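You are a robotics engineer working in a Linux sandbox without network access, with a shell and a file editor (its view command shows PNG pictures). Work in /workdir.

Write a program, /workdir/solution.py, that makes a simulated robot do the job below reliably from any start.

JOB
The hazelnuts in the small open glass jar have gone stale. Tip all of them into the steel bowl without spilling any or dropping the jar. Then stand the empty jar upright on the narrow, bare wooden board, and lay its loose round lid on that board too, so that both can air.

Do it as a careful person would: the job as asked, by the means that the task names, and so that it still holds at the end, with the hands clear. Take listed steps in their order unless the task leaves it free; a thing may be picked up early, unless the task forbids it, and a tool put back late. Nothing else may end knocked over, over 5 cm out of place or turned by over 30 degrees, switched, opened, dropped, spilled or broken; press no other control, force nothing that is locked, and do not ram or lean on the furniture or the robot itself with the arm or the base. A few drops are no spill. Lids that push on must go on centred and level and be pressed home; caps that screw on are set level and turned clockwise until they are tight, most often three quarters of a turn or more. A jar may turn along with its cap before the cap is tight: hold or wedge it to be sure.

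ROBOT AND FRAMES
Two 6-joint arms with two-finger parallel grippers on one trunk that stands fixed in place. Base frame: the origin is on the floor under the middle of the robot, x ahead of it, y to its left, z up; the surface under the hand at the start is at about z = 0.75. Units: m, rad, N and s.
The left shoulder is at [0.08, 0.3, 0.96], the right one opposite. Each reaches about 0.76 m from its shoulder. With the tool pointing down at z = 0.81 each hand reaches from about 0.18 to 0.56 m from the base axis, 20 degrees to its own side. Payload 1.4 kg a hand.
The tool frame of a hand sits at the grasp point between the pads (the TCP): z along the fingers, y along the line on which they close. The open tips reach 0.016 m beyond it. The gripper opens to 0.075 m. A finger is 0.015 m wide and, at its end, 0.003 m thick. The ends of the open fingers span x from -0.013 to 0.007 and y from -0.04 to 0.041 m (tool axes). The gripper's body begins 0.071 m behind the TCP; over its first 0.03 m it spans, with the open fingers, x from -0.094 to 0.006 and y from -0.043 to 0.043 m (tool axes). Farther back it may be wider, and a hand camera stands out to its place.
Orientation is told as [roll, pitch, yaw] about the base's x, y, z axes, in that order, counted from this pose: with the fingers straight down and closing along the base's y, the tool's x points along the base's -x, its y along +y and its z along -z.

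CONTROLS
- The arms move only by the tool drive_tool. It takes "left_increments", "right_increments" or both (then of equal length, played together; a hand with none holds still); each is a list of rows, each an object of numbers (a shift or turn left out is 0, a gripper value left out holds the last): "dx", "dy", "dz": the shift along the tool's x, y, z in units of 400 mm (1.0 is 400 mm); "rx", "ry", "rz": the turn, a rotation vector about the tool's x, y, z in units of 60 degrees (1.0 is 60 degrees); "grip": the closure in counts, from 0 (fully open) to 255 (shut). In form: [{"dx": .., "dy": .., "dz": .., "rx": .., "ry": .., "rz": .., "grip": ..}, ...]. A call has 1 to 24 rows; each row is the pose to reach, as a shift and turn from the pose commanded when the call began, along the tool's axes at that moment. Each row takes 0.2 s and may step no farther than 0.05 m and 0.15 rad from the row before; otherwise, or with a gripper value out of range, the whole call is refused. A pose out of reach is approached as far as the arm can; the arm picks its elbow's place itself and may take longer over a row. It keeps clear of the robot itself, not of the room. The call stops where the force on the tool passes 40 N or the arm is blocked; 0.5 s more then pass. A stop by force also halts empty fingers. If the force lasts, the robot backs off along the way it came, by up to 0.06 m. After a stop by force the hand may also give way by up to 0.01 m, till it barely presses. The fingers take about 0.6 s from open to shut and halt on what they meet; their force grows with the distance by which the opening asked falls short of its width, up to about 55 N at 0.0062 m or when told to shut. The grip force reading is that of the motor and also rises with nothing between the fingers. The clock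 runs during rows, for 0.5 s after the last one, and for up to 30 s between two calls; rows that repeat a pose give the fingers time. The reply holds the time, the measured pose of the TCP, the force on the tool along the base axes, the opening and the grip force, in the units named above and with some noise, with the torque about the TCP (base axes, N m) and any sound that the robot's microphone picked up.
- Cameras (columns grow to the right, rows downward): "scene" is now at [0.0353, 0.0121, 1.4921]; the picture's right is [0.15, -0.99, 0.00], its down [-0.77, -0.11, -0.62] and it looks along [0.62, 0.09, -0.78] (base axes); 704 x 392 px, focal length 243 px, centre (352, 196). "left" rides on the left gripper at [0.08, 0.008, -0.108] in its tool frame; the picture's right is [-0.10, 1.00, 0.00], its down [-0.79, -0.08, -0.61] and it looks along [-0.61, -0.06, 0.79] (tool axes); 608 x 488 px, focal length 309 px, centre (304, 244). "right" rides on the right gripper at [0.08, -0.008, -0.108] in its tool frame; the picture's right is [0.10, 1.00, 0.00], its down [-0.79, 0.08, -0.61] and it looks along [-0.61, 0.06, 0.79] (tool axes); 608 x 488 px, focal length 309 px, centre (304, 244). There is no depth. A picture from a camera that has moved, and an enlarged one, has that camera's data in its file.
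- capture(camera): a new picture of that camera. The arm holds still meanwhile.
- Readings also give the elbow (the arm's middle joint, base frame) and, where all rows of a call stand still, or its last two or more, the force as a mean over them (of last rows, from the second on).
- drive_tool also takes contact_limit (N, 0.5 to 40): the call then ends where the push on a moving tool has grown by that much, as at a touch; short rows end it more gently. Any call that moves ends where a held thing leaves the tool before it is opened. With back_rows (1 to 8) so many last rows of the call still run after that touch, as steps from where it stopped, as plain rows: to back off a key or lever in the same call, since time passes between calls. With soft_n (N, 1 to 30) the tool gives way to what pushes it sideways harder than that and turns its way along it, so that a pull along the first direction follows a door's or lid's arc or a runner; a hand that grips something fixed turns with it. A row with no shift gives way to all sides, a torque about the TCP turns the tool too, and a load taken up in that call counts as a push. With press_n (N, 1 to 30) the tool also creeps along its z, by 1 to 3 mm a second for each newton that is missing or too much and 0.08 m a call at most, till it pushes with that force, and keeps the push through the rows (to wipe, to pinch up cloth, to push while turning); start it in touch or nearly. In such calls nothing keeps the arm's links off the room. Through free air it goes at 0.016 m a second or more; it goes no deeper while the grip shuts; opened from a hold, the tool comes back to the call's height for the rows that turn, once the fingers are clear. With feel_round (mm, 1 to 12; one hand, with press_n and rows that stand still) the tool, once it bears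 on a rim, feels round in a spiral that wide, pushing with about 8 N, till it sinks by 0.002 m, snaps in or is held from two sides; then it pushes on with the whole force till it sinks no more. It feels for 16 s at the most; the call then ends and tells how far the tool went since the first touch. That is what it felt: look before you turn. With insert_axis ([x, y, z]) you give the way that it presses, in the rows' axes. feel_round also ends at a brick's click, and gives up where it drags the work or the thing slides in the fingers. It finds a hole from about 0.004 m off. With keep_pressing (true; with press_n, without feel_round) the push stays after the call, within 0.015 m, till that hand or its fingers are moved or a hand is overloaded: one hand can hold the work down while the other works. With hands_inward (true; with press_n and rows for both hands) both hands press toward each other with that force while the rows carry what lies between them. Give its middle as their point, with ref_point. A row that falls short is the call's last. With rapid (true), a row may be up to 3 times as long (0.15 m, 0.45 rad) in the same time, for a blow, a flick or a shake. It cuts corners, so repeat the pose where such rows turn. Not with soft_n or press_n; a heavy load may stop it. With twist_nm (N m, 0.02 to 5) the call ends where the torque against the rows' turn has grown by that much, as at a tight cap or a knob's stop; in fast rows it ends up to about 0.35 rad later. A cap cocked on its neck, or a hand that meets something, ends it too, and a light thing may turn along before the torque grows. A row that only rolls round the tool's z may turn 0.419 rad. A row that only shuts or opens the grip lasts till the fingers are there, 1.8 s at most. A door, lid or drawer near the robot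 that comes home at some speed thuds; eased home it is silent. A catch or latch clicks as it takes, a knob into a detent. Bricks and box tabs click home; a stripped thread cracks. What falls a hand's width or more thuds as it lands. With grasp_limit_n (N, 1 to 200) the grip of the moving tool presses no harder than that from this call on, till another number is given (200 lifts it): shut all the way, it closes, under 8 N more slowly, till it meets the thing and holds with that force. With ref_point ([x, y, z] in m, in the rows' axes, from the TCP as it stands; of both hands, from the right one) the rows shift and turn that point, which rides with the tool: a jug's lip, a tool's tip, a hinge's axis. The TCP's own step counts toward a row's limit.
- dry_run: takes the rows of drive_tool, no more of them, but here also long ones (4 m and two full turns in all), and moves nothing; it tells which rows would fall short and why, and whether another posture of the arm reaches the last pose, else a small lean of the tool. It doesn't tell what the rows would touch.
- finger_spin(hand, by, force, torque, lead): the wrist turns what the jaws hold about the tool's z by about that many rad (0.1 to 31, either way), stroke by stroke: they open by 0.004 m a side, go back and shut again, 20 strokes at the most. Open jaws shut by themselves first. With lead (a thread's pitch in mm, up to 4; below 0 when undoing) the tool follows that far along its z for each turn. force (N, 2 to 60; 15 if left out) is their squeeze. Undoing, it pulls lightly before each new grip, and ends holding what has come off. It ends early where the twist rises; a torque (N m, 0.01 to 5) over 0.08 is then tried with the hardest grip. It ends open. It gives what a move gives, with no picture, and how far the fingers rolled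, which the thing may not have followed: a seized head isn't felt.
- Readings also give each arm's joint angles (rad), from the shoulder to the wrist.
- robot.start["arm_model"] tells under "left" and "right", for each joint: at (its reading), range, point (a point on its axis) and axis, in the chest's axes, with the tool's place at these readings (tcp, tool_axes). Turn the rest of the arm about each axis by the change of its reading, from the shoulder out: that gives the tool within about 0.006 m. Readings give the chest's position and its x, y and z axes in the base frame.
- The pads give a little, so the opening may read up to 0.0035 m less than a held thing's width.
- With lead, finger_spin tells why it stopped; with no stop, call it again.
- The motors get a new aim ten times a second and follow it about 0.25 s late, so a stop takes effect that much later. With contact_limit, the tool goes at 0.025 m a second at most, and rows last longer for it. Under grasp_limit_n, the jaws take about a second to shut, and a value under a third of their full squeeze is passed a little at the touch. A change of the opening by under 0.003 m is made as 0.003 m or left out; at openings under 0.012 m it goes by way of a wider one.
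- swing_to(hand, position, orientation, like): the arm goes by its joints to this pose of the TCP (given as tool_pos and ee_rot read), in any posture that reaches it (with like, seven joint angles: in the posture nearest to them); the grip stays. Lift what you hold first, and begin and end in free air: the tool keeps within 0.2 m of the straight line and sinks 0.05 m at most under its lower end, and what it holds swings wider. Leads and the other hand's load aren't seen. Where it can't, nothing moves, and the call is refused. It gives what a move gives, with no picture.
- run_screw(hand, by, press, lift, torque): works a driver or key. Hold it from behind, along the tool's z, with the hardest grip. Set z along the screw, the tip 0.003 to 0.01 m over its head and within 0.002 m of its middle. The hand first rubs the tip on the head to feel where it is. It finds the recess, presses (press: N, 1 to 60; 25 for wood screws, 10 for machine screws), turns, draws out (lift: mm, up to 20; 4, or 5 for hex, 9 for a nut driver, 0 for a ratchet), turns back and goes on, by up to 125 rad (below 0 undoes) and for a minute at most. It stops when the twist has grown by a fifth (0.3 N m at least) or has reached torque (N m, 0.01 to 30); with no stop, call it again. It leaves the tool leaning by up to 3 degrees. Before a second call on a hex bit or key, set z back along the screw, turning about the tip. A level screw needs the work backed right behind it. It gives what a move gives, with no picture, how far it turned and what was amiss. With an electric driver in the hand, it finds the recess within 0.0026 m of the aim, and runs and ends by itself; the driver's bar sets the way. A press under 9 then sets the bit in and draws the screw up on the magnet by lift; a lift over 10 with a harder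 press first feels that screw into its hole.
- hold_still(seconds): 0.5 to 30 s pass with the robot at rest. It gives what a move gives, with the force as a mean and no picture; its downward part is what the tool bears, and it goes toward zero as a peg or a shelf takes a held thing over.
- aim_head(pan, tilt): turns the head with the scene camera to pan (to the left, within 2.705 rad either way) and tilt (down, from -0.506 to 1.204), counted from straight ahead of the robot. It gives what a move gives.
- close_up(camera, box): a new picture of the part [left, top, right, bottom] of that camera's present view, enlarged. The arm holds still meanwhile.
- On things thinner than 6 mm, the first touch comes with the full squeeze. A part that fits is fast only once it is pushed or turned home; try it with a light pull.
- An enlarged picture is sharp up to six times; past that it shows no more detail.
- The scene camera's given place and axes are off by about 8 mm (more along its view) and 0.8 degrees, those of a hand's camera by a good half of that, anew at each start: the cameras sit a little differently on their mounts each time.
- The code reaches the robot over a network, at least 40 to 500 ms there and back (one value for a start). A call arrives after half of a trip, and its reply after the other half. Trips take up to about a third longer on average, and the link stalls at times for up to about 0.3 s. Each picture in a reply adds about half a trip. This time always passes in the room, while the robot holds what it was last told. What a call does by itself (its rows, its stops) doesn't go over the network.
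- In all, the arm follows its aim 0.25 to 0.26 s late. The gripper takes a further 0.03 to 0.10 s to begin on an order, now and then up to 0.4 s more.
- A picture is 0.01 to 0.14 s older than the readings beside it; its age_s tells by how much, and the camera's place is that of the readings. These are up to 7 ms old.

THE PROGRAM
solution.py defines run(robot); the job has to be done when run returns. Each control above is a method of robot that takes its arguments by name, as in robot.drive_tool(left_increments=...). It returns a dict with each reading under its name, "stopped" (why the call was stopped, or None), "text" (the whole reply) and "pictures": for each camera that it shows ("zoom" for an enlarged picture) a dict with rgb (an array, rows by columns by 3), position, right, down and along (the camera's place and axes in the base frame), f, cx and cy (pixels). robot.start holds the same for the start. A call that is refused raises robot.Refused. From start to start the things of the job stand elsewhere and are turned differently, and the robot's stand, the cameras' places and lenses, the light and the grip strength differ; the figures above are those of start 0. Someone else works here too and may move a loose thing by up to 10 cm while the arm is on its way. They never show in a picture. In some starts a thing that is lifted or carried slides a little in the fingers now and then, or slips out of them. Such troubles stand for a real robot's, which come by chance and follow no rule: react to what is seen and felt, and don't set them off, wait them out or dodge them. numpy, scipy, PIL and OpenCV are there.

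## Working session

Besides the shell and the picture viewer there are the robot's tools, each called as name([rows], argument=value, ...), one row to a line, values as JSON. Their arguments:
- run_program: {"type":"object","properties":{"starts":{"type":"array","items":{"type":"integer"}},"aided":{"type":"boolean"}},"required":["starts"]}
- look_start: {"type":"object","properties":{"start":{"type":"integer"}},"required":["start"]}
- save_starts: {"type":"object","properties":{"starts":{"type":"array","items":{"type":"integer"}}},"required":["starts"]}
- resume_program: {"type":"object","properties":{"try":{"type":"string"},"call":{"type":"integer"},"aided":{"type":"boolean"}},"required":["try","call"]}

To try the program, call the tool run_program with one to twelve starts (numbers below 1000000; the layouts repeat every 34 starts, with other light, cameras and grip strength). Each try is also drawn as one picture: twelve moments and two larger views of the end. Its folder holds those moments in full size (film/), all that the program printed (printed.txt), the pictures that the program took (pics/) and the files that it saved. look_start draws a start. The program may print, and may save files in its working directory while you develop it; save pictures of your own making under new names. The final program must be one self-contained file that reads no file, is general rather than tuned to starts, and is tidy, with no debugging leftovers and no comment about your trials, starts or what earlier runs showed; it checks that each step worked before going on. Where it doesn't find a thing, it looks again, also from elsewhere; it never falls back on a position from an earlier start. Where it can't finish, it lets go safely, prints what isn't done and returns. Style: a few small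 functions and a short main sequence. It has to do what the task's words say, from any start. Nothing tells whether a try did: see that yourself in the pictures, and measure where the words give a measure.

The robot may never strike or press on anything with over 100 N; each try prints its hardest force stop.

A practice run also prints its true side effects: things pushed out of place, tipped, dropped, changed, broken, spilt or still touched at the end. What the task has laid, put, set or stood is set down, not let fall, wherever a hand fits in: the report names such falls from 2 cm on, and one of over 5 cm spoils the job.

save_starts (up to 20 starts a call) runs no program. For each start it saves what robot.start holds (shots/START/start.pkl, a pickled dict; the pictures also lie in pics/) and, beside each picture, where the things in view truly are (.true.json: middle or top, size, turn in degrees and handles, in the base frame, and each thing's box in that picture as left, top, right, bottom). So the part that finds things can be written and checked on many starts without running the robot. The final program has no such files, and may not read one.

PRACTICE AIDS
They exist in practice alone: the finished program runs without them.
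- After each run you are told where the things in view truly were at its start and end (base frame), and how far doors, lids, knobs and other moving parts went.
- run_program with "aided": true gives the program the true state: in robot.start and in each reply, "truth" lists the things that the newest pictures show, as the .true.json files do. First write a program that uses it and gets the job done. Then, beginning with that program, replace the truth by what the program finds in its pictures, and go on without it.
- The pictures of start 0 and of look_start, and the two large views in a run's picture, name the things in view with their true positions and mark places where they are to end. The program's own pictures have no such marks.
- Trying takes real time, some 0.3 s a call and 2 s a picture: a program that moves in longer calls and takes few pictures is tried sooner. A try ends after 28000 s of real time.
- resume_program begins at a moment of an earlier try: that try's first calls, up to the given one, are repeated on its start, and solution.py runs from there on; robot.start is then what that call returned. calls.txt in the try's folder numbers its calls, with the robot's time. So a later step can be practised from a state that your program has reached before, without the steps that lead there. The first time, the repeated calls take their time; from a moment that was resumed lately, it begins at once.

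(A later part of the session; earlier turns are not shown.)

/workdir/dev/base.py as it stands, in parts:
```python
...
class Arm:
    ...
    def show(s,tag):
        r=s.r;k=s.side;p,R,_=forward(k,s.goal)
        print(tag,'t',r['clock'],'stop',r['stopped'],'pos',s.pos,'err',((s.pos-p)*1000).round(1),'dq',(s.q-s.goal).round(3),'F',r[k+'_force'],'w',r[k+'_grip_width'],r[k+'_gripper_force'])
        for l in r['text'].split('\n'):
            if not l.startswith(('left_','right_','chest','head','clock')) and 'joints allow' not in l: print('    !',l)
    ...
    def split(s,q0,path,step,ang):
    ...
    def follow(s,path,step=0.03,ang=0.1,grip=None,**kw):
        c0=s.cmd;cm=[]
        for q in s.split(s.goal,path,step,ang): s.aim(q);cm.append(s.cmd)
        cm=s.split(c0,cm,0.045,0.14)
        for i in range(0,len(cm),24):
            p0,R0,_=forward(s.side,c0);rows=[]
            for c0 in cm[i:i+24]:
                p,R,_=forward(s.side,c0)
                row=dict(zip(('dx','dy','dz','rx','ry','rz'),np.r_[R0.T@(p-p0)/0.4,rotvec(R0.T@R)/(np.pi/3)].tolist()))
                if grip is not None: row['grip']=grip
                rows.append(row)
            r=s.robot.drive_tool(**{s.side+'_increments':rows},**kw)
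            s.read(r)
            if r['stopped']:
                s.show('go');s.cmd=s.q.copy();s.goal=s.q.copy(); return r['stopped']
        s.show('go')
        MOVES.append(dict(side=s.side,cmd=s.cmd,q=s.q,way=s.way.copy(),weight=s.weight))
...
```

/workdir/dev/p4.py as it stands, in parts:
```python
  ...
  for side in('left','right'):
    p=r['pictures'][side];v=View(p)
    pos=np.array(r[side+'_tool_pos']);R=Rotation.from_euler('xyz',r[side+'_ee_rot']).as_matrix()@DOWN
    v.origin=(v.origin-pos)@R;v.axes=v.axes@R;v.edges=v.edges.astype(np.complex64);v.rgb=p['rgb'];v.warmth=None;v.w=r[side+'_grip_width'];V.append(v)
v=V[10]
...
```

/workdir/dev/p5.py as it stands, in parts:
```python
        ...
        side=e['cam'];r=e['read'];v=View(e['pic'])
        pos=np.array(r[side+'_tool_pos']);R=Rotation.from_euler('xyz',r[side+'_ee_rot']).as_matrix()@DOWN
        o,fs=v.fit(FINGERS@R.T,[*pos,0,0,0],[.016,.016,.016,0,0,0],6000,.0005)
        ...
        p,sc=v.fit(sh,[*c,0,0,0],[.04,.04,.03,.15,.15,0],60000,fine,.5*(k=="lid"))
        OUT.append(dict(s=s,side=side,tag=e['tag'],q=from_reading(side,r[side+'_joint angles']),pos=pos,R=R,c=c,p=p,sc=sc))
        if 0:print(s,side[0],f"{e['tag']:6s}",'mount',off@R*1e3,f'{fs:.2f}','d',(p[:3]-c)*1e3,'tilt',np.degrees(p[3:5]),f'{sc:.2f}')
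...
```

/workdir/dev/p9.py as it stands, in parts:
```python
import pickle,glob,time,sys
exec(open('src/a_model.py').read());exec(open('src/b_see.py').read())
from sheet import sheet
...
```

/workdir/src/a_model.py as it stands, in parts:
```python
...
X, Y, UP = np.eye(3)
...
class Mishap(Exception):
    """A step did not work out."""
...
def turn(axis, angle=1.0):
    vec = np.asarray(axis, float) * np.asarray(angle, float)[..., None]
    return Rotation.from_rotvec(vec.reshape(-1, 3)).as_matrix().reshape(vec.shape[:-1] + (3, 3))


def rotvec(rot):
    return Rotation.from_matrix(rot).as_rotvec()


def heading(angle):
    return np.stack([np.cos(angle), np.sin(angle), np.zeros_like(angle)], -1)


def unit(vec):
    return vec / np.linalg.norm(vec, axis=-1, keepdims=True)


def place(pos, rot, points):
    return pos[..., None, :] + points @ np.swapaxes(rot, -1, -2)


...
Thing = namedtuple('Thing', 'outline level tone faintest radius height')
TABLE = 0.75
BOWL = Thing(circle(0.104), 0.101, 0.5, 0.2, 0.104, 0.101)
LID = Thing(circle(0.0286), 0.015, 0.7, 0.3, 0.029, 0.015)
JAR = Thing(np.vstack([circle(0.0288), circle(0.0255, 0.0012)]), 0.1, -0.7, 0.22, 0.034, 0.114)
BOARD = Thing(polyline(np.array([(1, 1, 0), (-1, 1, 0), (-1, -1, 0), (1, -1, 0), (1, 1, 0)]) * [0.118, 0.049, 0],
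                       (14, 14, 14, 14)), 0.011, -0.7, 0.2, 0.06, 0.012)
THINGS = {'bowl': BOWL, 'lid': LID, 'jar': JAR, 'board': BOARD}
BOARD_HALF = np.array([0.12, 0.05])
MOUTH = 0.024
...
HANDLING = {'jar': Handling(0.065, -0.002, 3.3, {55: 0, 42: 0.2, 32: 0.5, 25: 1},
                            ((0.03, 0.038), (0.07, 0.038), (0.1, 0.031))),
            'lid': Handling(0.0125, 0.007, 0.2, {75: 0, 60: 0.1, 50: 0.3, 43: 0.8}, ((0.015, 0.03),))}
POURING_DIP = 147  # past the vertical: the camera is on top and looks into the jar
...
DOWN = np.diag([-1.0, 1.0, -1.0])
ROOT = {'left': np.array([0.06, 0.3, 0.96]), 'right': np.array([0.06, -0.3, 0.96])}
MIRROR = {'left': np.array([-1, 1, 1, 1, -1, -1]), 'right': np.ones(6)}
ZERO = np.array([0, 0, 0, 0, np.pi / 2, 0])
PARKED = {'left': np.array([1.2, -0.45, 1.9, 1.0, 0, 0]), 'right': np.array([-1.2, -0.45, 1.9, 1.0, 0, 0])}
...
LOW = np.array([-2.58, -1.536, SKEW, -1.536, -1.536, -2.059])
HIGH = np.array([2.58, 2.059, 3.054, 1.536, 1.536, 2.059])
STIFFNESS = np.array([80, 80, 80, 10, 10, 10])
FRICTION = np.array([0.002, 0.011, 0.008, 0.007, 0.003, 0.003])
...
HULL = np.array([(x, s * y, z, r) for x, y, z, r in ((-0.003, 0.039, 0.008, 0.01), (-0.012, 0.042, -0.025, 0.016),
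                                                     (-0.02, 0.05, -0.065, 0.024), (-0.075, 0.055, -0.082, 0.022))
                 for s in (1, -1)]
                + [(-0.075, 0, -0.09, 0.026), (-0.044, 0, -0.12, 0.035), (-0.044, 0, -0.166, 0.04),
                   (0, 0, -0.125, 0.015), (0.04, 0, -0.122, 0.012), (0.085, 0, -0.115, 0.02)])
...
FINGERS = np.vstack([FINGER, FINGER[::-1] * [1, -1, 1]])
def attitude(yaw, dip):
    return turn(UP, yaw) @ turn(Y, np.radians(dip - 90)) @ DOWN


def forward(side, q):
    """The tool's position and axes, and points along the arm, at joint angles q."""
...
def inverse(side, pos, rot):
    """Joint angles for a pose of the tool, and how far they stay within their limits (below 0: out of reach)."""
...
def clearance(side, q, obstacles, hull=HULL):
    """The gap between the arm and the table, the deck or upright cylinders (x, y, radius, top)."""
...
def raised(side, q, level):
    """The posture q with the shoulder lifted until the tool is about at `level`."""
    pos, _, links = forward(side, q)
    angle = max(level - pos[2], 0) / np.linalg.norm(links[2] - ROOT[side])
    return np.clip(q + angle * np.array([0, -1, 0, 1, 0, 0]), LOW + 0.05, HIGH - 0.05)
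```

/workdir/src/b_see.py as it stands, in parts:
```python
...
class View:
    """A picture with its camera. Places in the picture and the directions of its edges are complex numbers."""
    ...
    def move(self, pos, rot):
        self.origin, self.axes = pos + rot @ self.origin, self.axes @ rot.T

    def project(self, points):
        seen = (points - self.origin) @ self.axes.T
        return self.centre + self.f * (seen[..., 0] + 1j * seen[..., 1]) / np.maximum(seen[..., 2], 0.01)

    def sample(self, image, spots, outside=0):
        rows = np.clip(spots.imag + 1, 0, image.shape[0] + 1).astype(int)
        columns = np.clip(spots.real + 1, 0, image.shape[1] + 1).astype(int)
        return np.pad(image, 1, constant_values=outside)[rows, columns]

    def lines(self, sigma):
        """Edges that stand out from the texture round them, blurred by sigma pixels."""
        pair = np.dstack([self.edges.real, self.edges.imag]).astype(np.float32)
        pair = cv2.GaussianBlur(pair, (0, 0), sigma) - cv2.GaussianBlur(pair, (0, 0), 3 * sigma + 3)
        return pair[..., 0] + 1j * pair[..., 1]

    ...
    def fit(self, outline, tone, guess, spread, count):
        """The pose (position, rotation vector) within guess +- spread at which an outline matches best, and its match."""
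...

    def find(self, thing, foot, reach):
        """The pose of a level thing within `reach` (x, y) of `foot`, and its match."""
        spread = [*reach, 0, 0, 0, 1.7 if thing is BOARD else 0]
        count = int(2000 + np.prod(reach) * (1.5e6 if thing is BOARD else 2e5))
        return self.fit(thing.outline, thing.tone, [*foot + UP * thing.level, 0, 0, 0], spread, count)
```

View /workdir/view/a.png

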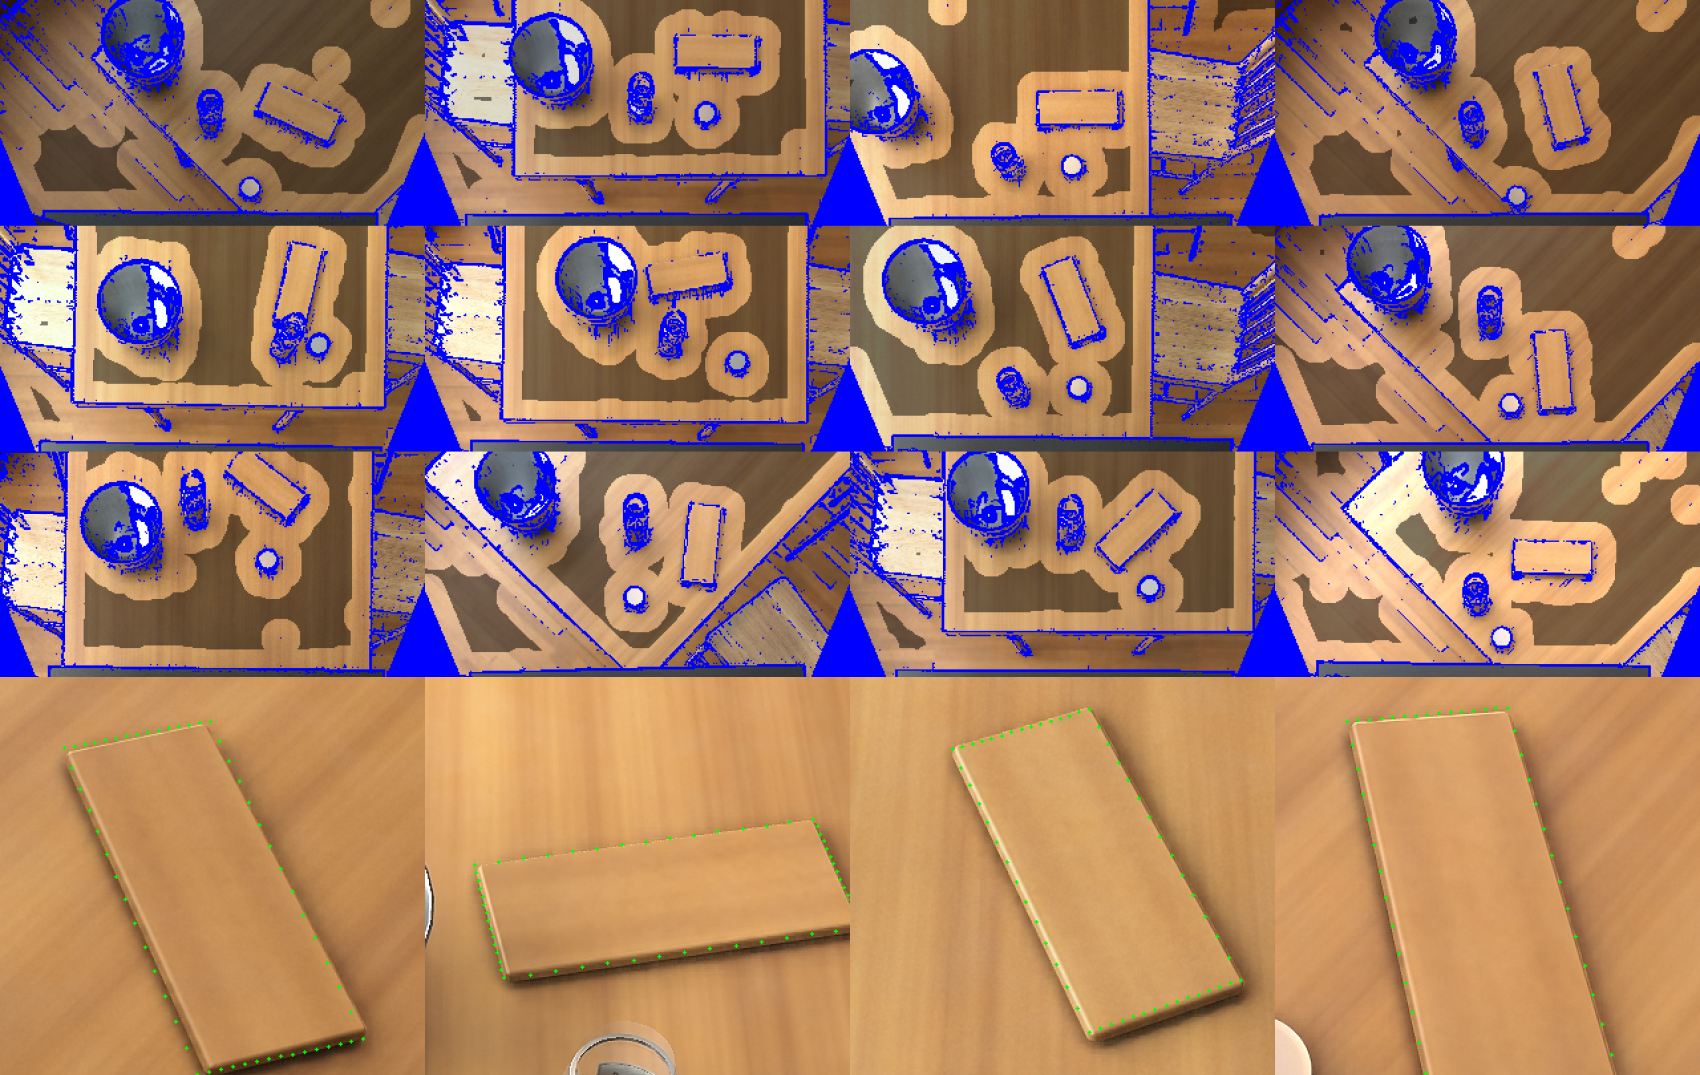

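```bash
cd /workdir && python - <<'E'
s=open('src/b_see.py').read()
i=s.index("    def find(")
s=s[:i]+'''    def find(self, thing, foot, reach):
        """The foot, turn and match of a level thing within `reach` (x, y) of `foot`."""
        spread = [*reach, 0.02, 0, 0, 1.7 if thing is BOARD else 0]
        count = int(4000 + np.prod(reach) * (2e6 if thing is BOARD else 3e5))
        pose, match = self.fit(thing.outline, thing.tone, [*foot + UP * thing.level, 0, 0, 0], spread, count)
        return self.onto(pose[:3], foot[2] + thing.level) - UP * thing.level, pose[5], match

    def onto(self, point, z):
        """Where the line of sight through a point passes the height z."""
        return self.origin + (point - self.origin) * (z - self.origin[2]) / (point[2] - self.origin[2])


class Scene:
    """Where the things stand, as the head camera sees them."""

    def __init__(self, robot):
        self.robot, self.feet, self.along = robot, {}, None
        self.aim(0.0, 1.0)

    def aim(self, pan, tilt):
        self.robot.aim_head(pan=pan, tilt=tilt)
        self.wide = View(self.robot.capture(camera='scene')['pictures']['scene'])

    def close_up(self, point, f):
        size = 2 * np.array([self.wide.centre.real, self.wide.centre.imag])
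        half = size / 2 * min(self.wide.f / f, 1)
        spot = self.wide.project(point)
        middle = np.clip([spot.real, spot.imag], half, size - half)
        box = np.r_[middle - half, middle + half].astype(int).tolist()
        return View(self.robot.close_up(camera='scene', box=box)['pictures']['zoom'])

    def overview(self):
        return self.close_up(WORKSPACE, 400)

    def track(self, name, near=None):
        """Looks for a thing near a place (its last one by default) and tells whether it was seen."""
        thing = THINGS[name]
        near = np.r_[(self.feet[name] if near is None else near)[:2], TABLE]
        view = self.close_up(near + UP * thing.level, 750)
        foot, yaw, match = view.find(thing, near, (0.12, 0.12))
        log(f'track {name} {foot.round(3)} {match:.2f}')
        if match < thing.faintest:
            return False
        if thing is BOARD:
            self.along = heading(yaw)
        elif name in HANDLING and 'board' in self.feet:
            on_top = view.onto(foot + UP * thing.level, TABLE + BOARD.height + thing.level) - UP * thing.level
            foot = on_top if self.margin(on_top) > 0 else foot
        self.feet[name] = foot
        return True

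    def search(self, view, names):
        """Looks for things all over a view and returns those that it did not show."""
        return [name for name in names if not self.track(name, view.find(THINGS[name], WORKSPACE, (0.37, 0.6))[0])]

    def margin(self, foot):
        """How far a place lies inside the board's edges."""
        offset = foot - self.feet['board']
        return (BOARD_HALF - np.abs([offset @ self.along, offset @ np.cross(UP, self.along)])).min()

    def on_board(self, name):
        return self.margin(self.feet[name]) > THINGS[name].radius + 0.003

    def obstacles(self, but=None, **moved):
        """The things, save one, as upright cylinders (x, y, radius, top)."""
        feet = {**self.feet, **moved}
        return [(*(foot + self.along * s)[:2], THINGS[name].radius, foot[2] + THINGS[name].height)
                for name, foot in feet.items() if name != but
                for s in ((-0.08, -0.027, 0.027, 0.08) if name == 'board' else (0,))]

    def board_spots(self):
        return self.feet['board'] + UP * BOARD.height + np.linspace(-0.07, 0.07, 9)[:, None] * self.along

    def free_spots(self):
        """Places on the bare table top: far from any edge, and in the same clear area as that round the board."""
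        view, cell = self.overview(), 0.004
        grid = np.dstack(np.broadcast_arrays(*np.mgrid[0.16:0.96:cell, -0.64:0.64:cell], TABLE))
        plain = view.sample(abs(view.lines(1)), view.project(grid), outside=1) < 0.3
        room = cv2.distanceTransform(plain.astype(np.uint8), cv2.DIST_L2, 5) * cell
        areas = cv2.connectedComponents((room > 0.045).astype(np.uint8))[1]
        beside = (areas > 0) & (np.linalg.norm(grid - self.feet['board'], axis=-1) < 0.22)
        free = (areas == np.bincount(areas[beside], minlength=1).argmax()) & (room > 0.06) & (grid[..., 0] < 0.75)
        return grid[::8, ::8][free[::8, ::8]]


'''
open('src/b_see.py','w').write(s)
s=open('src/a_model.py').read()
s=s.replace("TABLE = 0.75\n","TABLE = 0.75\nWORKSPACE = np.array([0.53, 0.0, TABLE])\n").replace("0.015, 0.7, 0.3,","0.015, 0.7, 0.33,").replace("0.1, -0.7, 0.22","0.1, -0.7, 0.29")
open('src/a_model.py','w').write(s)
E
cat > src/c_arm.py <<'E'
# ---------------------------------------------------------------- moving

# A thing in the hand: its foot and axis in the tool frame, and the grip's opening on it.
Load = namedtuple('Load', 'name dip foot axis width')


def loaded_hull(name, foot, axis):
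    return np.vstack([HULL] + [[*foot + axis * height, radius] for height, radius in HANDLING[name].hull])


def subdivide(side, start, path, step, angle):
    """A path of postures with enough put in between that the tool shifts and turns by no more than so much."""
    postures = [start]
    for q in path:
        pos, rot, _ = forward(side, np.linspace(postures[-1], q, 9))
        shift = np.linalg.norm(np.diff(pos, axis=0), axis=1).max() * 8
        twist = np.linalg.norm(rotvec(np.swapaxes(rot[:-1], 1, 2) @ rot[1:]), axis=1).max() * 8
        postures += list(np.linspace(postures[-1], q, int(max(shift / step, twist / angle)) + 2)[1:])
    return postures[1:]


class Arm:
    """One arm, driven in its true joint angles: the read ones plus offsets that it learns from its camera."""

    def __init__(self, robot, side):
        self.robot, self.side = robot, side
        self.offset, self.shift = np.zeros(6), np.zeros(3)  # shift: from the head camera's places to this arm's
        self.sightings, self.mounts = [], []
        self.load, self.weight = None, 0.0
        self.read(robot.start)
        self.stop_here()

    def read(self, reply):
        self.angles = (np.delete(reply[self.side + '_joint angles'], 2) - ZERO) * MIRROR[self.side]
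        self.width = reply[self.side + '_grip_width']

    def pose(self):
        return forward(self.side, self.angles + self.offset)[:2]

    def stop_here(self):
        self.goal, self.command = self.angles + self.offset, self.angles
        self.way, self.trim = np.zeros(6), np.zeros(6)

    def sag(self, q):
        """How far the joints give for each newton in the hand."""
        return (forward(self.side, q)[0][2] - forward(self.side, q + 1e-4 * np.eye(6))[0][:, 2]) / 1e-4 / STIFFNESS

    def aim(self, q):
        """The command that brings the soft, sticky joints to q."""
        self.way = np.where(abs(q - self.goal) > 4e-4, np.sign(q - self.goal), self.way)
        self.goal = q
        command = q - self.offset - self.weight * self.sag(q) + FRICTION * self.way + self.trim
        return np.clip(command, LOW + 0.01, HIGH - 0.01)

    def follow(self, path, step=0.035, angle=0.11, **row):
        commands = [self.aim(q) for q in subdivide(self.side, self.goal, path, step, angle)]
        commands = np.array(subdivide(self.side, self.command, commands, 0.046, 0.14))
        for part in np.array_split(commands, (len(commands) + 23) // 24):
            (start, axes, _), (pos, rot, _) = forward(self.side, self.command), forward(self.side, part)
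            moves = np.c_[(pos - start) @ axes / 0.4, rotvec(axes.T @ rot) / (np.pi / 3)].tolist()
            rows = [dict(zip(('dx', 'dy', 'dz', 'rx', 'ry', 'rz'), move), **row) for move in moves]
            reply = self.robot.drive_tool(**{self.side + '_increments': rows})
            self.read(reply)
            self.command = part[-1]
            if reply['stopped']:
                self.stop_here()
            if self.load and self.width < self.load.width - 0.02:
                name, self.load, self.weight = self.load.name, None, 0.0
                raise Mishap(f'the {name} slipped out of the hand')
            if reply['stopped']:
                raise Mishap(f"the {self.side} arm was stopped: {reply['stopped']}")

    def line(self, pos, rot=None, **pace):
        start, axes, _ = forward(self.side, self.goal)
        share = np.linspace(0, 1, int(np.linalg.norm(pos - start) / 0.025) + 2)[1:]
        twist = np.zeros(3) if rot is None else rotvec(axes.T @ rot)
        self.follow(inverse(self.side, start + (pos - start) * share[:, None], axes @ turn(twist, share))[0], **pace)

    def travel(self, q, obstacles):
        """Goes to a posture by the lowest way that clears the obstacles."""
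        hull = loaded_hull(self.load.name, self.load.foot, self.load.axis) if self.load else HULL
        for level in np.arange(TABLE, TABLE + 0.4, 0.02):
            ends = [raised(self.side, end, level) for end in (self.goal, q)]
            if clearance(self.side, np.linspace(*ends, 30), obstacles, hull).min() > (0.02 if self.load else 0.04):
                break
        self.trim = np.zeros(6)
        self.follow([*ends, q])

    def settle(self):
        """Takes up what is left between the goal and the posture reached, weighing the load by it."""
        error = self.goal - self.angles - self.offset
        if self.load:
            sag = self.sag(self.goal)
            extra = np.clip(-(sag @ error) / (sag @ sag), -self.weight, 3)
            self.weight, error = self.weight + extra, error + extra * sag
        self.trim = self.trim + error
        self.way = np.where(abs(error) > 0.002, np.sign(error), self.way)
        self.follow([self.goal])

    def grip(self, closure):
        self.follow([self.goal], grip=closure)

    def park(self, obstacles):
        """Takes the arm out of the head camera's view."""
        if abs(self.angles - PARKED[self.side]).max() > 0.2:
            self.travel(PARKED[self.side] + self.offset, obstacles)
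            pos, rot, _ = forward(self.side, self.command)
            self.read(self.robot.swing_to(hand=self.side, position=pos.tolist(),
                                          orientation=Rotation.from_matrix(rot @ DOWN).as_euler('xyz').tolist(),
                                          like=np.insert(self.command * MIRROR[self.side] + ZERO, 2, 0).tolist()))

    def view(self):
        """The hand camera's view in the tool frame, with its mount measured on the open fingers."""
        reply = self.robot.capture(camera=self.side)
        self.read(reply)
        view = View(reply['pictures'][self.side])
        axes = Rotation.from_euler('xyz', reply[self.side + '_ee_rot']).as_matrix() @ DOWN
        view.move(-axes.T @ reply[self.side + '_tool_pos'], axes.T)
        if not self.load:
            self.mounts.append(view.fit(FINGERS, 0, np.zeros(6), [0.016] * 3 + [0] * 3, 8000)[0][:3])
        view.move(-np.median(self.mounts, axis=0), np.eye(3))
        return view

    def sight(self, name, foot, reach):
        """Finds the thing that the head camera saw at `foot` from close by, and learns the arm's errors from it."""
        thing, view = THINGS[name], self.view()
        pos, rot = self.pose()
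        view.move(pos, rot)
        top = foot + UP * thing.level
        pose, match = view.fit(thing.outline, max(thing.tone, 0), [*top + self.shift, 0, 0, 0],
                               [reach, reach, reach / 2, reach * 3, reach * 3, 0], int(reach * 1.5e6))
        log(f'sight {name} {((pose[:3] - top - self.shift) * 1e3).round(1)} {np.degrees(pose[3:5]).round(1)} {match:.2f}')
        if match < 0.24:
            raise Mishap(f'the {name} is not under the hand')
        obliqueness = 1 - unit(top - view.origin)[2] ** 2  # a circle shows its lean only when seen from the side
        seen = (pose[:3] - pos) @ rot
        self.sightings.append((self.angles, seen, turn(pose[3:]) @ UP @ rot * obliqueness, top))
        self.calibrate()
        pos, rot = self.pose()
        self.shift = pos + rot @ seen - top
        log(f'   offset {np.degrees(self.offset).round(1)} shift {(self.shift * 1e3).round(1)}')

    def calibrate(self):
        """The joint offsets that best explain all sightings, allowing for the head camera's own error."""
        angles, seen, axis, tops = map(np.array, zip(*self.sightings))

        def misfit(unknown):
            pos, rot, _ = forward(self.side, angles + unknown[:6])
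            miss = pos + (rot @ seen[..., None])[..., 0] - tops - [*unknown[6:], 0]
            lean = (rot @ axis[..., None])[:, :2]
            return np.r_[unknown / [0.02, 0.02, 0.02, 0.035, 0.03, 0.055, 0.01, 0.01], miss.ravel() / 0.003, lean.ravel() / 0.012]

        offset = least_squares(misfit, np.zeros(8), loss='soft_l1', f_scale=2).x[:6]
        self.goal, self.offset = self.goal + offset - self.offset, offset


E
cat > src/d_plan.py <<'E'
# ---------------------------------------------------------------- planning

Carry = namedtuple('Carry', 'cost side dip spot')
YAWS = np.radians(np.arange(0, 360, 6))


def grasp_point(name, foot, rot):
    return foot + UP * HANDLING[name].pinch - rot[..., 2] * HANDLING[name].depth


def lookout(name, foot, rot, share=1.0):
    """Where the tool hovers to look at a thing: above it and a little back."""
    return foot + UP * THINGS[name].level + share * (UP * 0.09 - 0.03 * unit(rot[..., 2] * [1, 1, 0]))


def grasp_costs(name, side, dip, feet, obstacles):
    """How awkward it is to hold a thing at each of some places from each side of it; infinite where it can't be done."""
    rot, feet = attitude(YAWS, dip), np.reshape(feet, (-1, 1, 3))
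    low, high = grasp_point(name, feet, rot), lookout(name, feet, rot)
    q, slack = inverse(side, np.linspace(low, high, 3), rot)
    slack = slack.min(0)
    gap = np.zeros_like(slack)
    if (slack > 0.05).any():
        gap[slack > 0.05] = clearance(side, q[:, slack > 0.05], obstacles).min(0)
    cost = 0.04 / np.maximum(slack, 0.05) + 0.012 / np.maximum(gap, 0.005) + 0.3 * abs(q[0, ..., 4])
    return np.where(gap > 0.005, cost, np.inf)


def best_attitude(name, side, dip, foot, obstacles):
    costs = grasp_costs(name, side, dip, foot, obstacles)[0]
    if np.isinf(costs.min()):
        raise Mishap(f'the {side} hand has no room at the {name}')
    return attitude(YAWS[costs.argmin()], dip)


def carry_costs(name, sources, targets, obstacles):
    """The ways to hold a thing, and what each costs from every source to every target."""
    holds, costs = [], []
    for side in ROOT:
        for dip, dislike in HANDLING[name].dips.items():
            take, leave = (grasp_costs(name, side, dip, feet, obstacles).min(1) for feet in (sources, targets))
            holds.append((side, dip))
            costs.append(dislike + take[:, None] + leave)
    return holds, np.array(costs)


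def best_carry(name, source, spots, spot_costs, obstacles):
    holds, costs = carry_costs(name, source, spots, obstacles)
    costs = costs[:, 0] + spot_costs
    hold, spot = np.unravel_index(costs.argmin(), costs.shape)
    return Carry(costs.min(), *holds[hold], spots[spot])


def board_costs(scene, name):
    """What it costs to take each place on the board: the middle is safest, and the jar has to leave room for the lid."""
    spots = scene.board_spots()
    costs = 40 * ((spots - spots.mean(0)) ** 2).sum(1)

    def crowding(jar):
        apart = np.linalg.norm((spots - jar)[:, :2], axis=1)
        return np.where(apart > 0.078, 20 * np.maximum(0.105 - apart, 0), np.inf)

    if name == 'lid':
        return spots, costs + crowding(scene.feet['jar'])
    for_lid = [carry_costs('lid', spots[0] * 0 + scene.feet['lid'], spots, scene.obstacles('lid', jar=jar))[1].min(0)[0] + costs + crowding(jar)
               for jar in spots]
    return spots, costs + np.minimum(np.min(for_lid, axis=1), 20)


def onward_costs(scene, name, feet):
    """What it costs to bring a thing from each of some places to the board."""
    spots, costs = board_costs(scene, name)
    return (carry_costs(name, feet, spots, scene.obstacles(name))[1] + costs).min((0, 2))


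def pour_path(side, foot, axis, bowl, steepest, short):
    """The smoothest run of postures that tilts the jar from 60 degrees to `steepest` with its lip low over the bowl,
    `short` of the middle, and its cost; foot and axis are the jar's in the tool frame."""
    across = unit(np.cross(Y, axis))
    upright = np.stack([across, np.cross(axis, across), axis])
    hull = loaded_hull('jar', foot, axis)
    rim = TABLE + BOWL.height
    way, spin = (grid.ravel() for grid in np.meshgrid(*[np.radians(np.arange(0, 360, 8))] * 2))
    ahead = heading(way)
    aim = (bowl - short * unit((bowl - ROOT[side]) * [1, 1, 0])) * [1, 1, 0]
    cost = paths = None
    for tilt in np.radians(np.arange(60, steepest + 1, 10)):
        tip = turn(np.cross(UP, ahead), tilt)
        rot = tip @ turn(UP, way + spin) @ upright
        lip = rot @ (foot + axis * JAR.height) + (tip @ ahead[..., None])[..., 0] * MOUTH
        pos = aim - ahead * 0.025 * np.sin(tilt) - lip * [1, 1, 0]
        centres = place(pos, rot, hull[:, :3])
        aside = np.maximum(np.linalg.norm(centres[..., :2] - bowl[:2], axis=-1) - BOWL.radius, 0)
        overlap = (hull[:, 3] + 0.022) ** 2 - aside ** 2
        floor = np.where(overlap > 0, rim + np.sqrt(abs(overlap)), TABLE + 0.04 + hull[:, 3])
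        pos[:, 2] = (floor - centres[..., 2]).max(1)
        q, slack = inverse(side, pos, rot)
        fine = slack > 0.08
        if fine.any():
            fine[fine] = clearance(side, q[fine], [(*bowl[:2], BOWL.radius, rim)]) > 0.018
        if not fine.any():
            return np.inf, None
        q, fall = q[fine], (pos + lip)[fine, 2] - rim
        own = fall * (10 if tilt > 1.6 else 1) + 0.02 / slack[fine]
        if cost is None:
            cost, paths = own + 0.2 * (q[:, 4:] ** 2).sum(1), q[:, None]
        else:
            step = q[:, None] - paths[:, -1]
            total = cost + np.where(abs(step).max(-1) < 0.4, 4 * (step ** 2).sum(-1), np.inf)
            cost, paths = total.min(1) + own, np.concatenate([paths[total.argmin(1)], q[:, None]], 1)
    return cost.min(), paths[cost.argmin()]


def best_pour(side, foot, axis, bowl):
    options = []
    for steepest in (160, 150):
        for short in (0, 0.015, 0.03, 0.045):
            cost, path = pour_path(side, foot, axis, bowl, steepest, short)
            options.append((cost + (160 - steepest) * 0.25 + 1500 * short ** 2, path))
    return min(options, key=lambda option: option[0])


def pouring_costs(scene, side, feet):
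    """What it costs to take the jar from each of some places with one arm and to empty it."""
    rot = attitude(0.0, POURING_DIP)
    pouring = best_pour(side, -grasp_point('jar', np.zeros(3), rot) @ rot, UP @ rot, scene.feet['bowl'])[0]
    return pouring + grasp_costs('jar', side, POURING_DIP, feet, scene.obstacles('jar')).min(1)


E
cat > dev/t2.py <<'E'
import pickle,time,json
for f in('a_model','b_see','c_arm','d_plan'): exec(open(f'src/{f}.py').read())
np.set_printoptions(precision=2,suppress=True,linewidth=170)
def scene_of(s):
    T={}
    import glob
    for f in glob.glob(f'shots/{s}/pics/*.true.json'):
        for t in json.load(open(f))['things']: T[t['name'].split()[-1]]=t
    if len(T)<4:
        for f in glob.glob(f'runs/*_start{s}/log.pkl'):
            for e in pickle.load(open(f,'rb')):
                for t in e.get('truth') or []: T.setdefault(t['name'].split()[-1],t)
    sc=Scene.__new__(Scene);sc.feet={k:np.r_[t['centre'][:2],TABLE] for k,t in T.items()};sc.along=heading(np.radians(T['board']['yaw'])) if 'board' in T else None
    return sc
if __name__=='__main__':
  for s in range(34):
    sc=scene_of(s);t0=time.time()
    if len(sc.feet)<4: print(s,'missing',set(THINGS)-set(sc.feet));continue
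    rot=attitude(0.,POURING_DIP);out=''
    for side in ROOT:
        c,p=best_pour(side,-grasp_point('jar',np.zeros(3),rot)@rot,UP@rot,sc.feet['bowl'])
        g=grasp_costs('jar',side,POURING_DIP,sc.feet['jar'],sc.obstacles('jar')).min()
        spots,bc=board_costs(sc,'jar')
        d=(grasp_costs('jar',side,POURING_DIP,spots,sc.obstacles('jar')).min(1)+bc).min()
        out+=f"{side[0]} pour {c:.1f}/{50+10*len(p) if c<99 else 0} grip {g:.1f} put {d:.1f} | "
    cj=best_carry('jar',sc.feet['jar'],spots,bc,sc.obstacles('jar'));sc.feet['jar']=cj.spot
    cl=best_carry('lid',sc.feet['lid'],*board_costs(sc,'lid'),sc.obstacles('lid'))
    print(s,out,f"jar {cj.cost:.1f} {cj.side[0]}{cj.dip} {(cj.spot-sc.feet['board'])@sc.along:.3f} lid {cl.cost:.1f} {cl.side[0]}{cl.dip} {(cl.spot-sc.feet['board'])@sc.along:.3f} {time.time()-t0:.1f}s")
E
python dev/t2.py
```

```text
0 l pour 7.3/160 grip 0.9 put inf | r pour 9.4/160 grip 0.9 put 20.9 |  jar 20.5 r55 0.000 lid inf l75 -0.070 1.5s
1 l pour 7.4/160 grip 1.0 put inf | r pour 8.7/160 grip 0.9 put 21.7 |  jar 20.8 r42 0.000 lid inf l75 -0.070 1.5s
2 l pour 8.2/150 grip 0.9 put 20.9 | r pour inf/0 grip 0.9 put 20.9 |  jar 20.5 r55 0.000 lid inf l75 -0.070 1.6s
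3 l pour 7.3/160 grip 0.9 put inf | r pour 10.7/160 grip 0.9 put 20.8 |  jar 20.5 r55 0.000 lid inf l75 -0.070 1.4s
4 l pour 8.2/150 grip inf put inf | r pour 7.7/160 grip 0.9 put 20.9 |  jar 20.7 r55 -0.035 lid inf l75 -0.070 1.9s
5 l pour 7.3/160 grip 1.2 put inf | r pour 7.7/160 grip 0.9 put inf |  jar 20.9 r42 0.000 lid inf l75 -0.070 1.7s
6 l pour 8.2/150 grip 0.9 put 21.3 | r pour inf/0 grip 0.9 put 20.9 |  jar 20.6 r55 -0.017 lid inf l75 -0.070 1.4s
7 l pour 7.3/160 grip 1.4 put 21.8 | r pour inf/0 grip 1.0 put 20.7 |  jar 20.6 r55 0.000 lid inf l75 -0.070 1.4s
8 l pour 8.2/150 grip inf put inf | r pour 8.9/160 grip inf put inf |  jar 21.5 r32 0.035 lid inf l75 -0.070 1.5s
9 l pour 7.4/160 grip inf put inf | r pour inf/0 grip inf put 20.7 |  jar 20.7 r55 0.000 lid inf l75 -0.070 1.2s
10 l pour 7.3/160 grip inf put inf | r pour 10.9/160 grip 1.8 put 20.9 |  jar 20.6 r55 0.018 lid inf l75 -0.070 1.2s
11 l pour 7.7/160 grip 0.9 put inf | r pour 8.5/160 grip 0.9 put 20.9 |  jar 20.5 r55 0.000 lid inf l75 -0.070 1.5s
12 l pour 7.7/160 grip 0.9 put inf | r pour 9.0/160 grip 0.9 put 20.8 |  jar 20.5 r55 0.000 lid inf l75 -0.070 1.4s
13 l pour 7.5/160 grip 1.0 put inf | r pour inf/0 grip 1.0 put inf |  jar 21.4 r32 -0.017 lid inf l75 -0.070 0.9s
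14 l pour 7.3/160 grip 0.9 put inf | r pour 9.5/160 grip 0.9 put 20.9 |  jar 20.5 r55 0.000 lid inf l75 -0.070 1.6s
15 l pour 7.4/160 grip 1.4 put inf | r pour 10.8/160 grip 0.9 put inf |  jar 20.8 r42 0.000 lid inf l75 -0.070 1.1s
16 l pour 7.3/160 grip 1.1 put inf | r pour 8.3/160 grip 0.9 put inf |  jar 21.6 r32 -0.053 lid inf l75 -0.070 1.4s
17 l pour 7.3/160 grip 1.3 put 21.2 | r pour 8.0/160 grip 0.9 put 20.8 |  jar 20.5 r55 0.000 lid inf l75 -0.070 2.0s
18 l pour inf/0 grip 0.9 put inf | r pour inf/0 grip 0.9 put 20.8 |  jar 20.5 r55 0.017 lid inf l75 -0.070 0.4s
19 l pour 7.3/160 grip inf put inf | r pour 7.4/160 grip 0.9 put inf |  jar 20.8 r42 -0.017 lid inf l75 -0.070 2.0s
20 l pour 7.3/160 grip 0.9 put inf | r pour inf/0 grip 1.1 put inf |  jar 20.9 l42 -0.035 lid inf l75 -0.070 1.2s
21 l pour 7.3/160 grip 1.0 put inf | r pour inf/0 grip 1.0 put inf |  jar 21.0 r42 0.070 lid inf l75 -0.070 1.1s
22 l pour 7.4/160 grip 1.0 put inf | r pour 8.4/160 grip 0.9 put 21.1 |  jar 20.7 r55 -0.053 lid inf l75 -0.070 1.6s
23 l pour 7.3/160 grip inf put inf | r pour 10.8/160 grip inf put inf |  jar 21.6 r32 0.052 lid inf l75 -0.070 1.1s
24 l pour 7.3/160 grip 1.0 put inf | r pour 8.5/160 grip 0.9 put inf |  jar 21.1 r42 -0.035 lid inf l75 -0.070 1.4s
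25 l pour 8.4/160 grip 0.9 put inf | r pour inf/0 grip 1.0 put 20.7 |  jar 20.5 r55 0.000 lid inf l75 -0.070 1.0s
26 l pour 7.3/160 grip 0.9 put inf | r pour inf/0 grip inf put inf |  jar 20.8 r42 -0.035 lid inf l75 -0.070 1.2s
27 l pour 8.2/150 grip 1.0 put inf | r pour 11.1/160 grip inf put 20.9 |  jar 20.8 r42 0.000 lid inf l75 -0.070 1.6s
28 l pour 7.5/160 grip inf put inf | r pour inf/0 grip 1.0 put inf |  jar 21.2 r42 0.070 lid inf l75 -0.070 1.0s
29 l pour 7.5/160 grip 0.9 put inf | r pour inf/0 grip 1.0 put inf |  jar 20.9 r42 0.052 lid inf l75 -0.070 1.0s
30 l pour 8.2/150 grip 1.1 put inf | r pour 8.3/160 grip 1.2 put inf |  jar 21.1 r42 0.052 lid inf l75 -0.070 1.8s
31 l pour 7.3/160 grip 1.2 put inf | r pour 8.8/160 grip 0.9 put inf |  jar 21.0 r42 -0.035 lid inf l75 -0.070 1.4s
32 l pour 7.3/160 grip 0.9 put inf | r pour 11.2/160 grip 0.9 put 20.8 |  jar 20.5 r55 0.000 lid inf l75 -0.070 1.3s
33 l pour 7.3/160 grip 0.9 put inf | r pour 8.4/160 grip 1.3 put 21.1 |  jar 20.7 r55 0.035 lid inf l75 -0.070 1.5s
```

```bash
cd /workdir && python - <<'E'
s=open('src/d_plan.py').read()
s=s.replace("""    low, high = grasp_point(name, feet, rot), lookout(name, feet, rot)
""","""    obstacles = [obstacle for obstacle in obstacles if obstacle[3] > feet[..., 2].max() + 0.001]
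    low, high = grasp_point(name, feet, rot), lookout(name, feet, rot)
""").replace("spots[0] * 0 + scene.feet['lid']","scene.feet['lid']")
open('src/d_plan.py','w').write(s)
E
cat > dev/t3.py <<'E'
exec(open('dev/t2.py').read().split("if __name__")[0])
print([ (s,round(np.linalg.norm((scene_of(s).feet['bowl']-ROOT['left'])[:2]),3)) for s in range(34) if np.linalg.norm((scene_of(s).feet['bowl']-ROOT['left'])[:2])>.68])
for dip in (135,140,147,155):
  rot=attitude(0.,dip);foot,axis=-grasp_point('jar',np.zeros(3),rot)@rot,UP@rot
  for st in(140,150,160):
    print(dip,st,np.array([pour_path('left',foot,axis,ROOT['left']*[1,1,0]+[d,0,.75],st,0)[0] for d in (.36,.4,.44,.5,.6,.68,.7,.72,.73,.74,.75,.76,.78)]))
E
python dev/t3.py; python dev/t2.py | cut -d'|' -f3 | paste - - | cut -c1-130
```

```text
[(18, np.float64(0.777)), (25, np.float64(0.719))]
135 140 [5.64 5.57 5.54 5.53 5.64 6.23 6.54 7.17  inf  inf  inf  inf  inf]
135 150 [ inf  inf  inf  inf 7.   7.49 7.81 8.44  inf  inf  inf  inf  inf]
135 160 [ inf  inf  inf  inf  inf 8.91 9.21 9.84  inf  inf  inf  inf  inf]
140 140 [5.05 5.04 5.04 5.08 5.31 5.84 6.12 6.58  inf  inf  inf  inf  inf]
140 150 [ inf  inf 6.89 6.51 6.56 7.08 7.36 7.85  inf  inf  inf  inf  inf]
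140 160 [ inf  inf  inf  inf 8.16 8.45 8.72 9.19  inf  inf  inf  inf  inf]
147 140 [4.44 4.46 4.49 4.55 4.85 5.28 5.53 5.96  inf  inf  inf  inf  inf]
147 150 [5.78 5.75 5.74 5.75 5.98 6.43 6.71 7.14  inf  inf  inf  inf  inf]
147 160 [ inf  inf  inf  inf 7.33 7.73 8.01 8.47  inf  inf  inf  inf  inf]
155 140 [3.92 3.97 4.02 4.04 4.41 4.75 4.95 5.42 6.5   inf  inf  inf  inf]
155 150 [4.93 4.96 5.01 5.11 5.37 5.76 6.   6.44 7.56  inf  inf  inf  inf]
155 160 [6.5  6.41 6.38 6.38 6.56 6.99 7.22 7.65 8.77  inf  inf  inf  inf]
  jar 1.9 r55 0.053 lid 1.3 r75 -0.070 1.8s	  jar 2.4 r55 0.070 lid 1.6 r50 -0.070 1.8s
  jar 1.9 r55 -0.053 lid 1.3 l60 0.053 1.9s	  jar 2.6 r55 -0.053 lid 2.1 r50 0.052 1.6s
  jar 2.1 r42 0.035 lid 1.3 r60 -0.070 2.1s	  jar 3.2 r42 0.070 lid 2.0 r50 -0.070 2.1s
  jar 2.1 r42 0.035 lid 1.3 r60 -0.070 1.5s	  jar 1.8 r55 0.070 lid 1.2 r75 -0.070 1.5s
  jar 4.6 r25 -0.035 lid 1.7 r50 0.070 2.0s	  jar 1.9 r55 0.052 lid 1.2 r60 -0.052 1.4s
  jar 2.0 r55 -0.035 lid 1.4 r60 0.070 1.5s	  jar 1.8 r55 0.070 lid 1.2 r75 -0.070 1.8s
  jar 1.8 r55 0.070 lid 1.2 r75 -0.070 1.5s	  jar 4.5 r32 0.053 lid 2.9 r43 -0.070 1.1s
  jar 1.9 r55 -0.070 lid 1.2 r75 0.070 1.7s	  jar 2.7 r42 0.070 lid 1.7 r50 -0.070 1.4s
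  jar 21.6 r32 -0.053 lid inf l75 -0.070 1.8s	  jar 1.9 r55 0.070 lid 1.2 r75 -0.070 2.3s
  jar 2.0 r55 -0.035 lid 1.4 r60 0.070 0.4s	  jar 2.5 r42 0.035 lid 1.6 r50 -0.070 2.4s
  jar 3.4 r32 0.017 lid 1.9 l50 -0.070 1.3s	  jar 4.9 r25 -0.017 lid 2.3 r50 0.070 1.3s
  jar 2.3 r42 0.035 lid 1.3 r60 -0.070 2.1s	  jar 21.6 r32 0.052 lid inf l75 -0.070 1.3s
  jar 4.1 r32 0.052 lid 2.7 r43 -0.070 1.6s	  jar 1.9 r55 -0.070 lid 1.2 r75 0.070 1.1s
  jar 2.9 r32 0.035 lid 1.4 r60 -0.070 1.4s	  jar 2.2 r42 0.070 lid 1.3 r60 -0.070 1.6s
  jar 21.1 r42 0.070 lid inf l75 -0.070 1.0s	  jar 4.3 r25 -0.017 lid 1.9 r50 0.070 1.1s
  jar 4.2 r32 -0.053 lid 2.6 r43 0.070 2.0s	  jar 4.1 r32 0.052 lid 2.6 r43 -0.070 1.5s
  jar 1.8 r55 0.070 lid 1.2 r75 -0.053 1.6s	  jar 2.2 r42 -0.035 lid 1.4 r60 0.070 1.9s
```

```bash
cd /workdir && cat > dev/t3.py <<'E'
exec(open('dev/t2.py').read().split("if __name__")[0])
np.set_printoptions(precision=3)
for s in (8,13,16,21,23,24,28,29,30,31):
    sc=scene_of(s);sp=sc.board_spots()[[0,4,8]]
    print(s,sc.feet['board'][:2],sc.along[:2],[np.linalg.norm((sp-ROOT[k])[:,:2],axis=1) for k in ROOT],'lid',sc.feet['lid'][:2])
D=np.arange(.15,.8,.002)
for name,dips,z in(('lid',(35,38,40,43,50,60,75),.762),('lid',(38,40,43,50),.75),('jar',(20,25,32,42,55,147,152,155,158),.762),('jar',(20,25,147,152,155,158),.75)):
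    for dip in dips:
        c=np.isfinite(grasp_costs(name,'right',dip,ROOT['right']*[1,1,0]+UP*z+D[:,None]*heading(np.array(.3)),[]).min(1))
        rot=attitude(0.,dip);low=(place(grasp_point(name,UP*z,rot),rot,HULL[2:,:3])[:,2]-HULL[2:,3]).min()
        print(name,z,dip,(D[c].min().round(3),D[c].max().round(3)) if c.any() else None,'low',low.round(3))
E
python dev/t3.py | sed 's/np.float64//g; s/array//g'
```

```text
8 [ 0.739 -0.142] [-0.616 -0.788] [([0.819, 0.81 , 0.807]), ([0.753, 0.697, 0.644])] lid [ 0.508 -0.15 ]
13 [ 0.73  -0.145] [0. 1.] [([0.845, 0.804, 0.768]), ([0.675, 0.688, 0.707])] lid [ 0.544 -0.15 ]
16 [ 0.757 -0.166] [0.035 0.999] [([0.877, 0.838, 0.804]), ([0.698, 0.71 , 0.729])] lid [ 0.541 -0.3  ]
21 [ 0.757 -0.182] [-0.927  0.375] [([0.916, 0.847, 0.779]), ([0.767, 0.707, 0.648])] lid [ 0.579 -0.2  ]
23 [ 0.782 -0.233] [-0.97   0.242] [([0.962, 0.897, 0.833]), ([0.792, 0.725, 0.659])] lid [ 0.578 -0.2  ]
24 [ 0.734 -0.283] [ 0.191 -0.982] [([0.837, 0.891, 0.947]), ([0.666, 0.674, 0.689])] lid [ 0.599 -0.25 ]
28 [ 0.79  -0.271] [-0.906 -0.423] [([0.961, 0.927, 0.897]), ([0.796, 0.731, 0.667])] lid [ 0.53  -0.311]
29 [ 0.74  -0.167] [-0.985  0.174] [([0.889, 0.825, 0.762]), ([0.759, 0.693, 0.628])] lid [ 0.479 -0.15 ]
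30 [ 0.717 -0.124] [-0.035 -0.999] [([0.748, 0.782, 0.82 ]), ([0.704, 0.68 , 0.663])] lid [ 0.538 -0.15 ]
31 [ 0.731 -0.308] [ 0.242 -0.97 ] [([0.848, 0.905, 0.964]), ([0.657, 0.671, 0.692])] lid [ 0.48  -0.338]
lid 0.762 35 None low 0.755
lid 0.762 38 ((0.2), (0.698)) low 0.763
lid 0.762 40 ((0.194), (0.692)) low 0.768
lid 0.762 43 ((0.194), (0.68)) low 0.776
lid 0.762 50 ((0.192), (0.654)) low 0.791
lid 0.762 60 ((0.192), (0.614)) low 0.792
lid 0.762 75 ((0.19), (0.548)) low 0.793
lid 0.75 38 None low 0.751
lid 0.75 40 ((0.194), (0.692)) low 0.756
lid 0.75 43 ((0.194), (0.682)) low 0.764
lid 0.75 50 ((0.192), (0.656)) low 0.779
jar 0.762 20 ((0.21), (0.738)) low 0.766
jar 0.762 25 ((0.204), (0.728)) low 0.778
jar 0.762 32 ((0.2), (0.708)) low 0.795
jar 0.762 42 ((0.192), (0.674)) low 0.819
jar 0.762 55 ((0.186), (0.614)) low 0.837
jar 0.762 147 ((0.182), (0.604)) low 0.786
jar 0.762 152 ((0.192), (0.584)) low 0.776
jar 0.762 155 ((0.192), (0.588)) low 0.77
jar 0.762 158 ((0.192), (0.592)) low 0.764
jar 0.75 20 None low 0.754
jar 0.75 25 ((0.204), (0.728)) low 0.766
jar 0.75 147 ((0.174), (0.608)) low 0.774
jar 0.75 152 ((0.18), (0.586)) low 0.764
jar 0.75 155 ((0.18), (0.59)) low 0.758
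jar 0.75 158 None low 0.752
```

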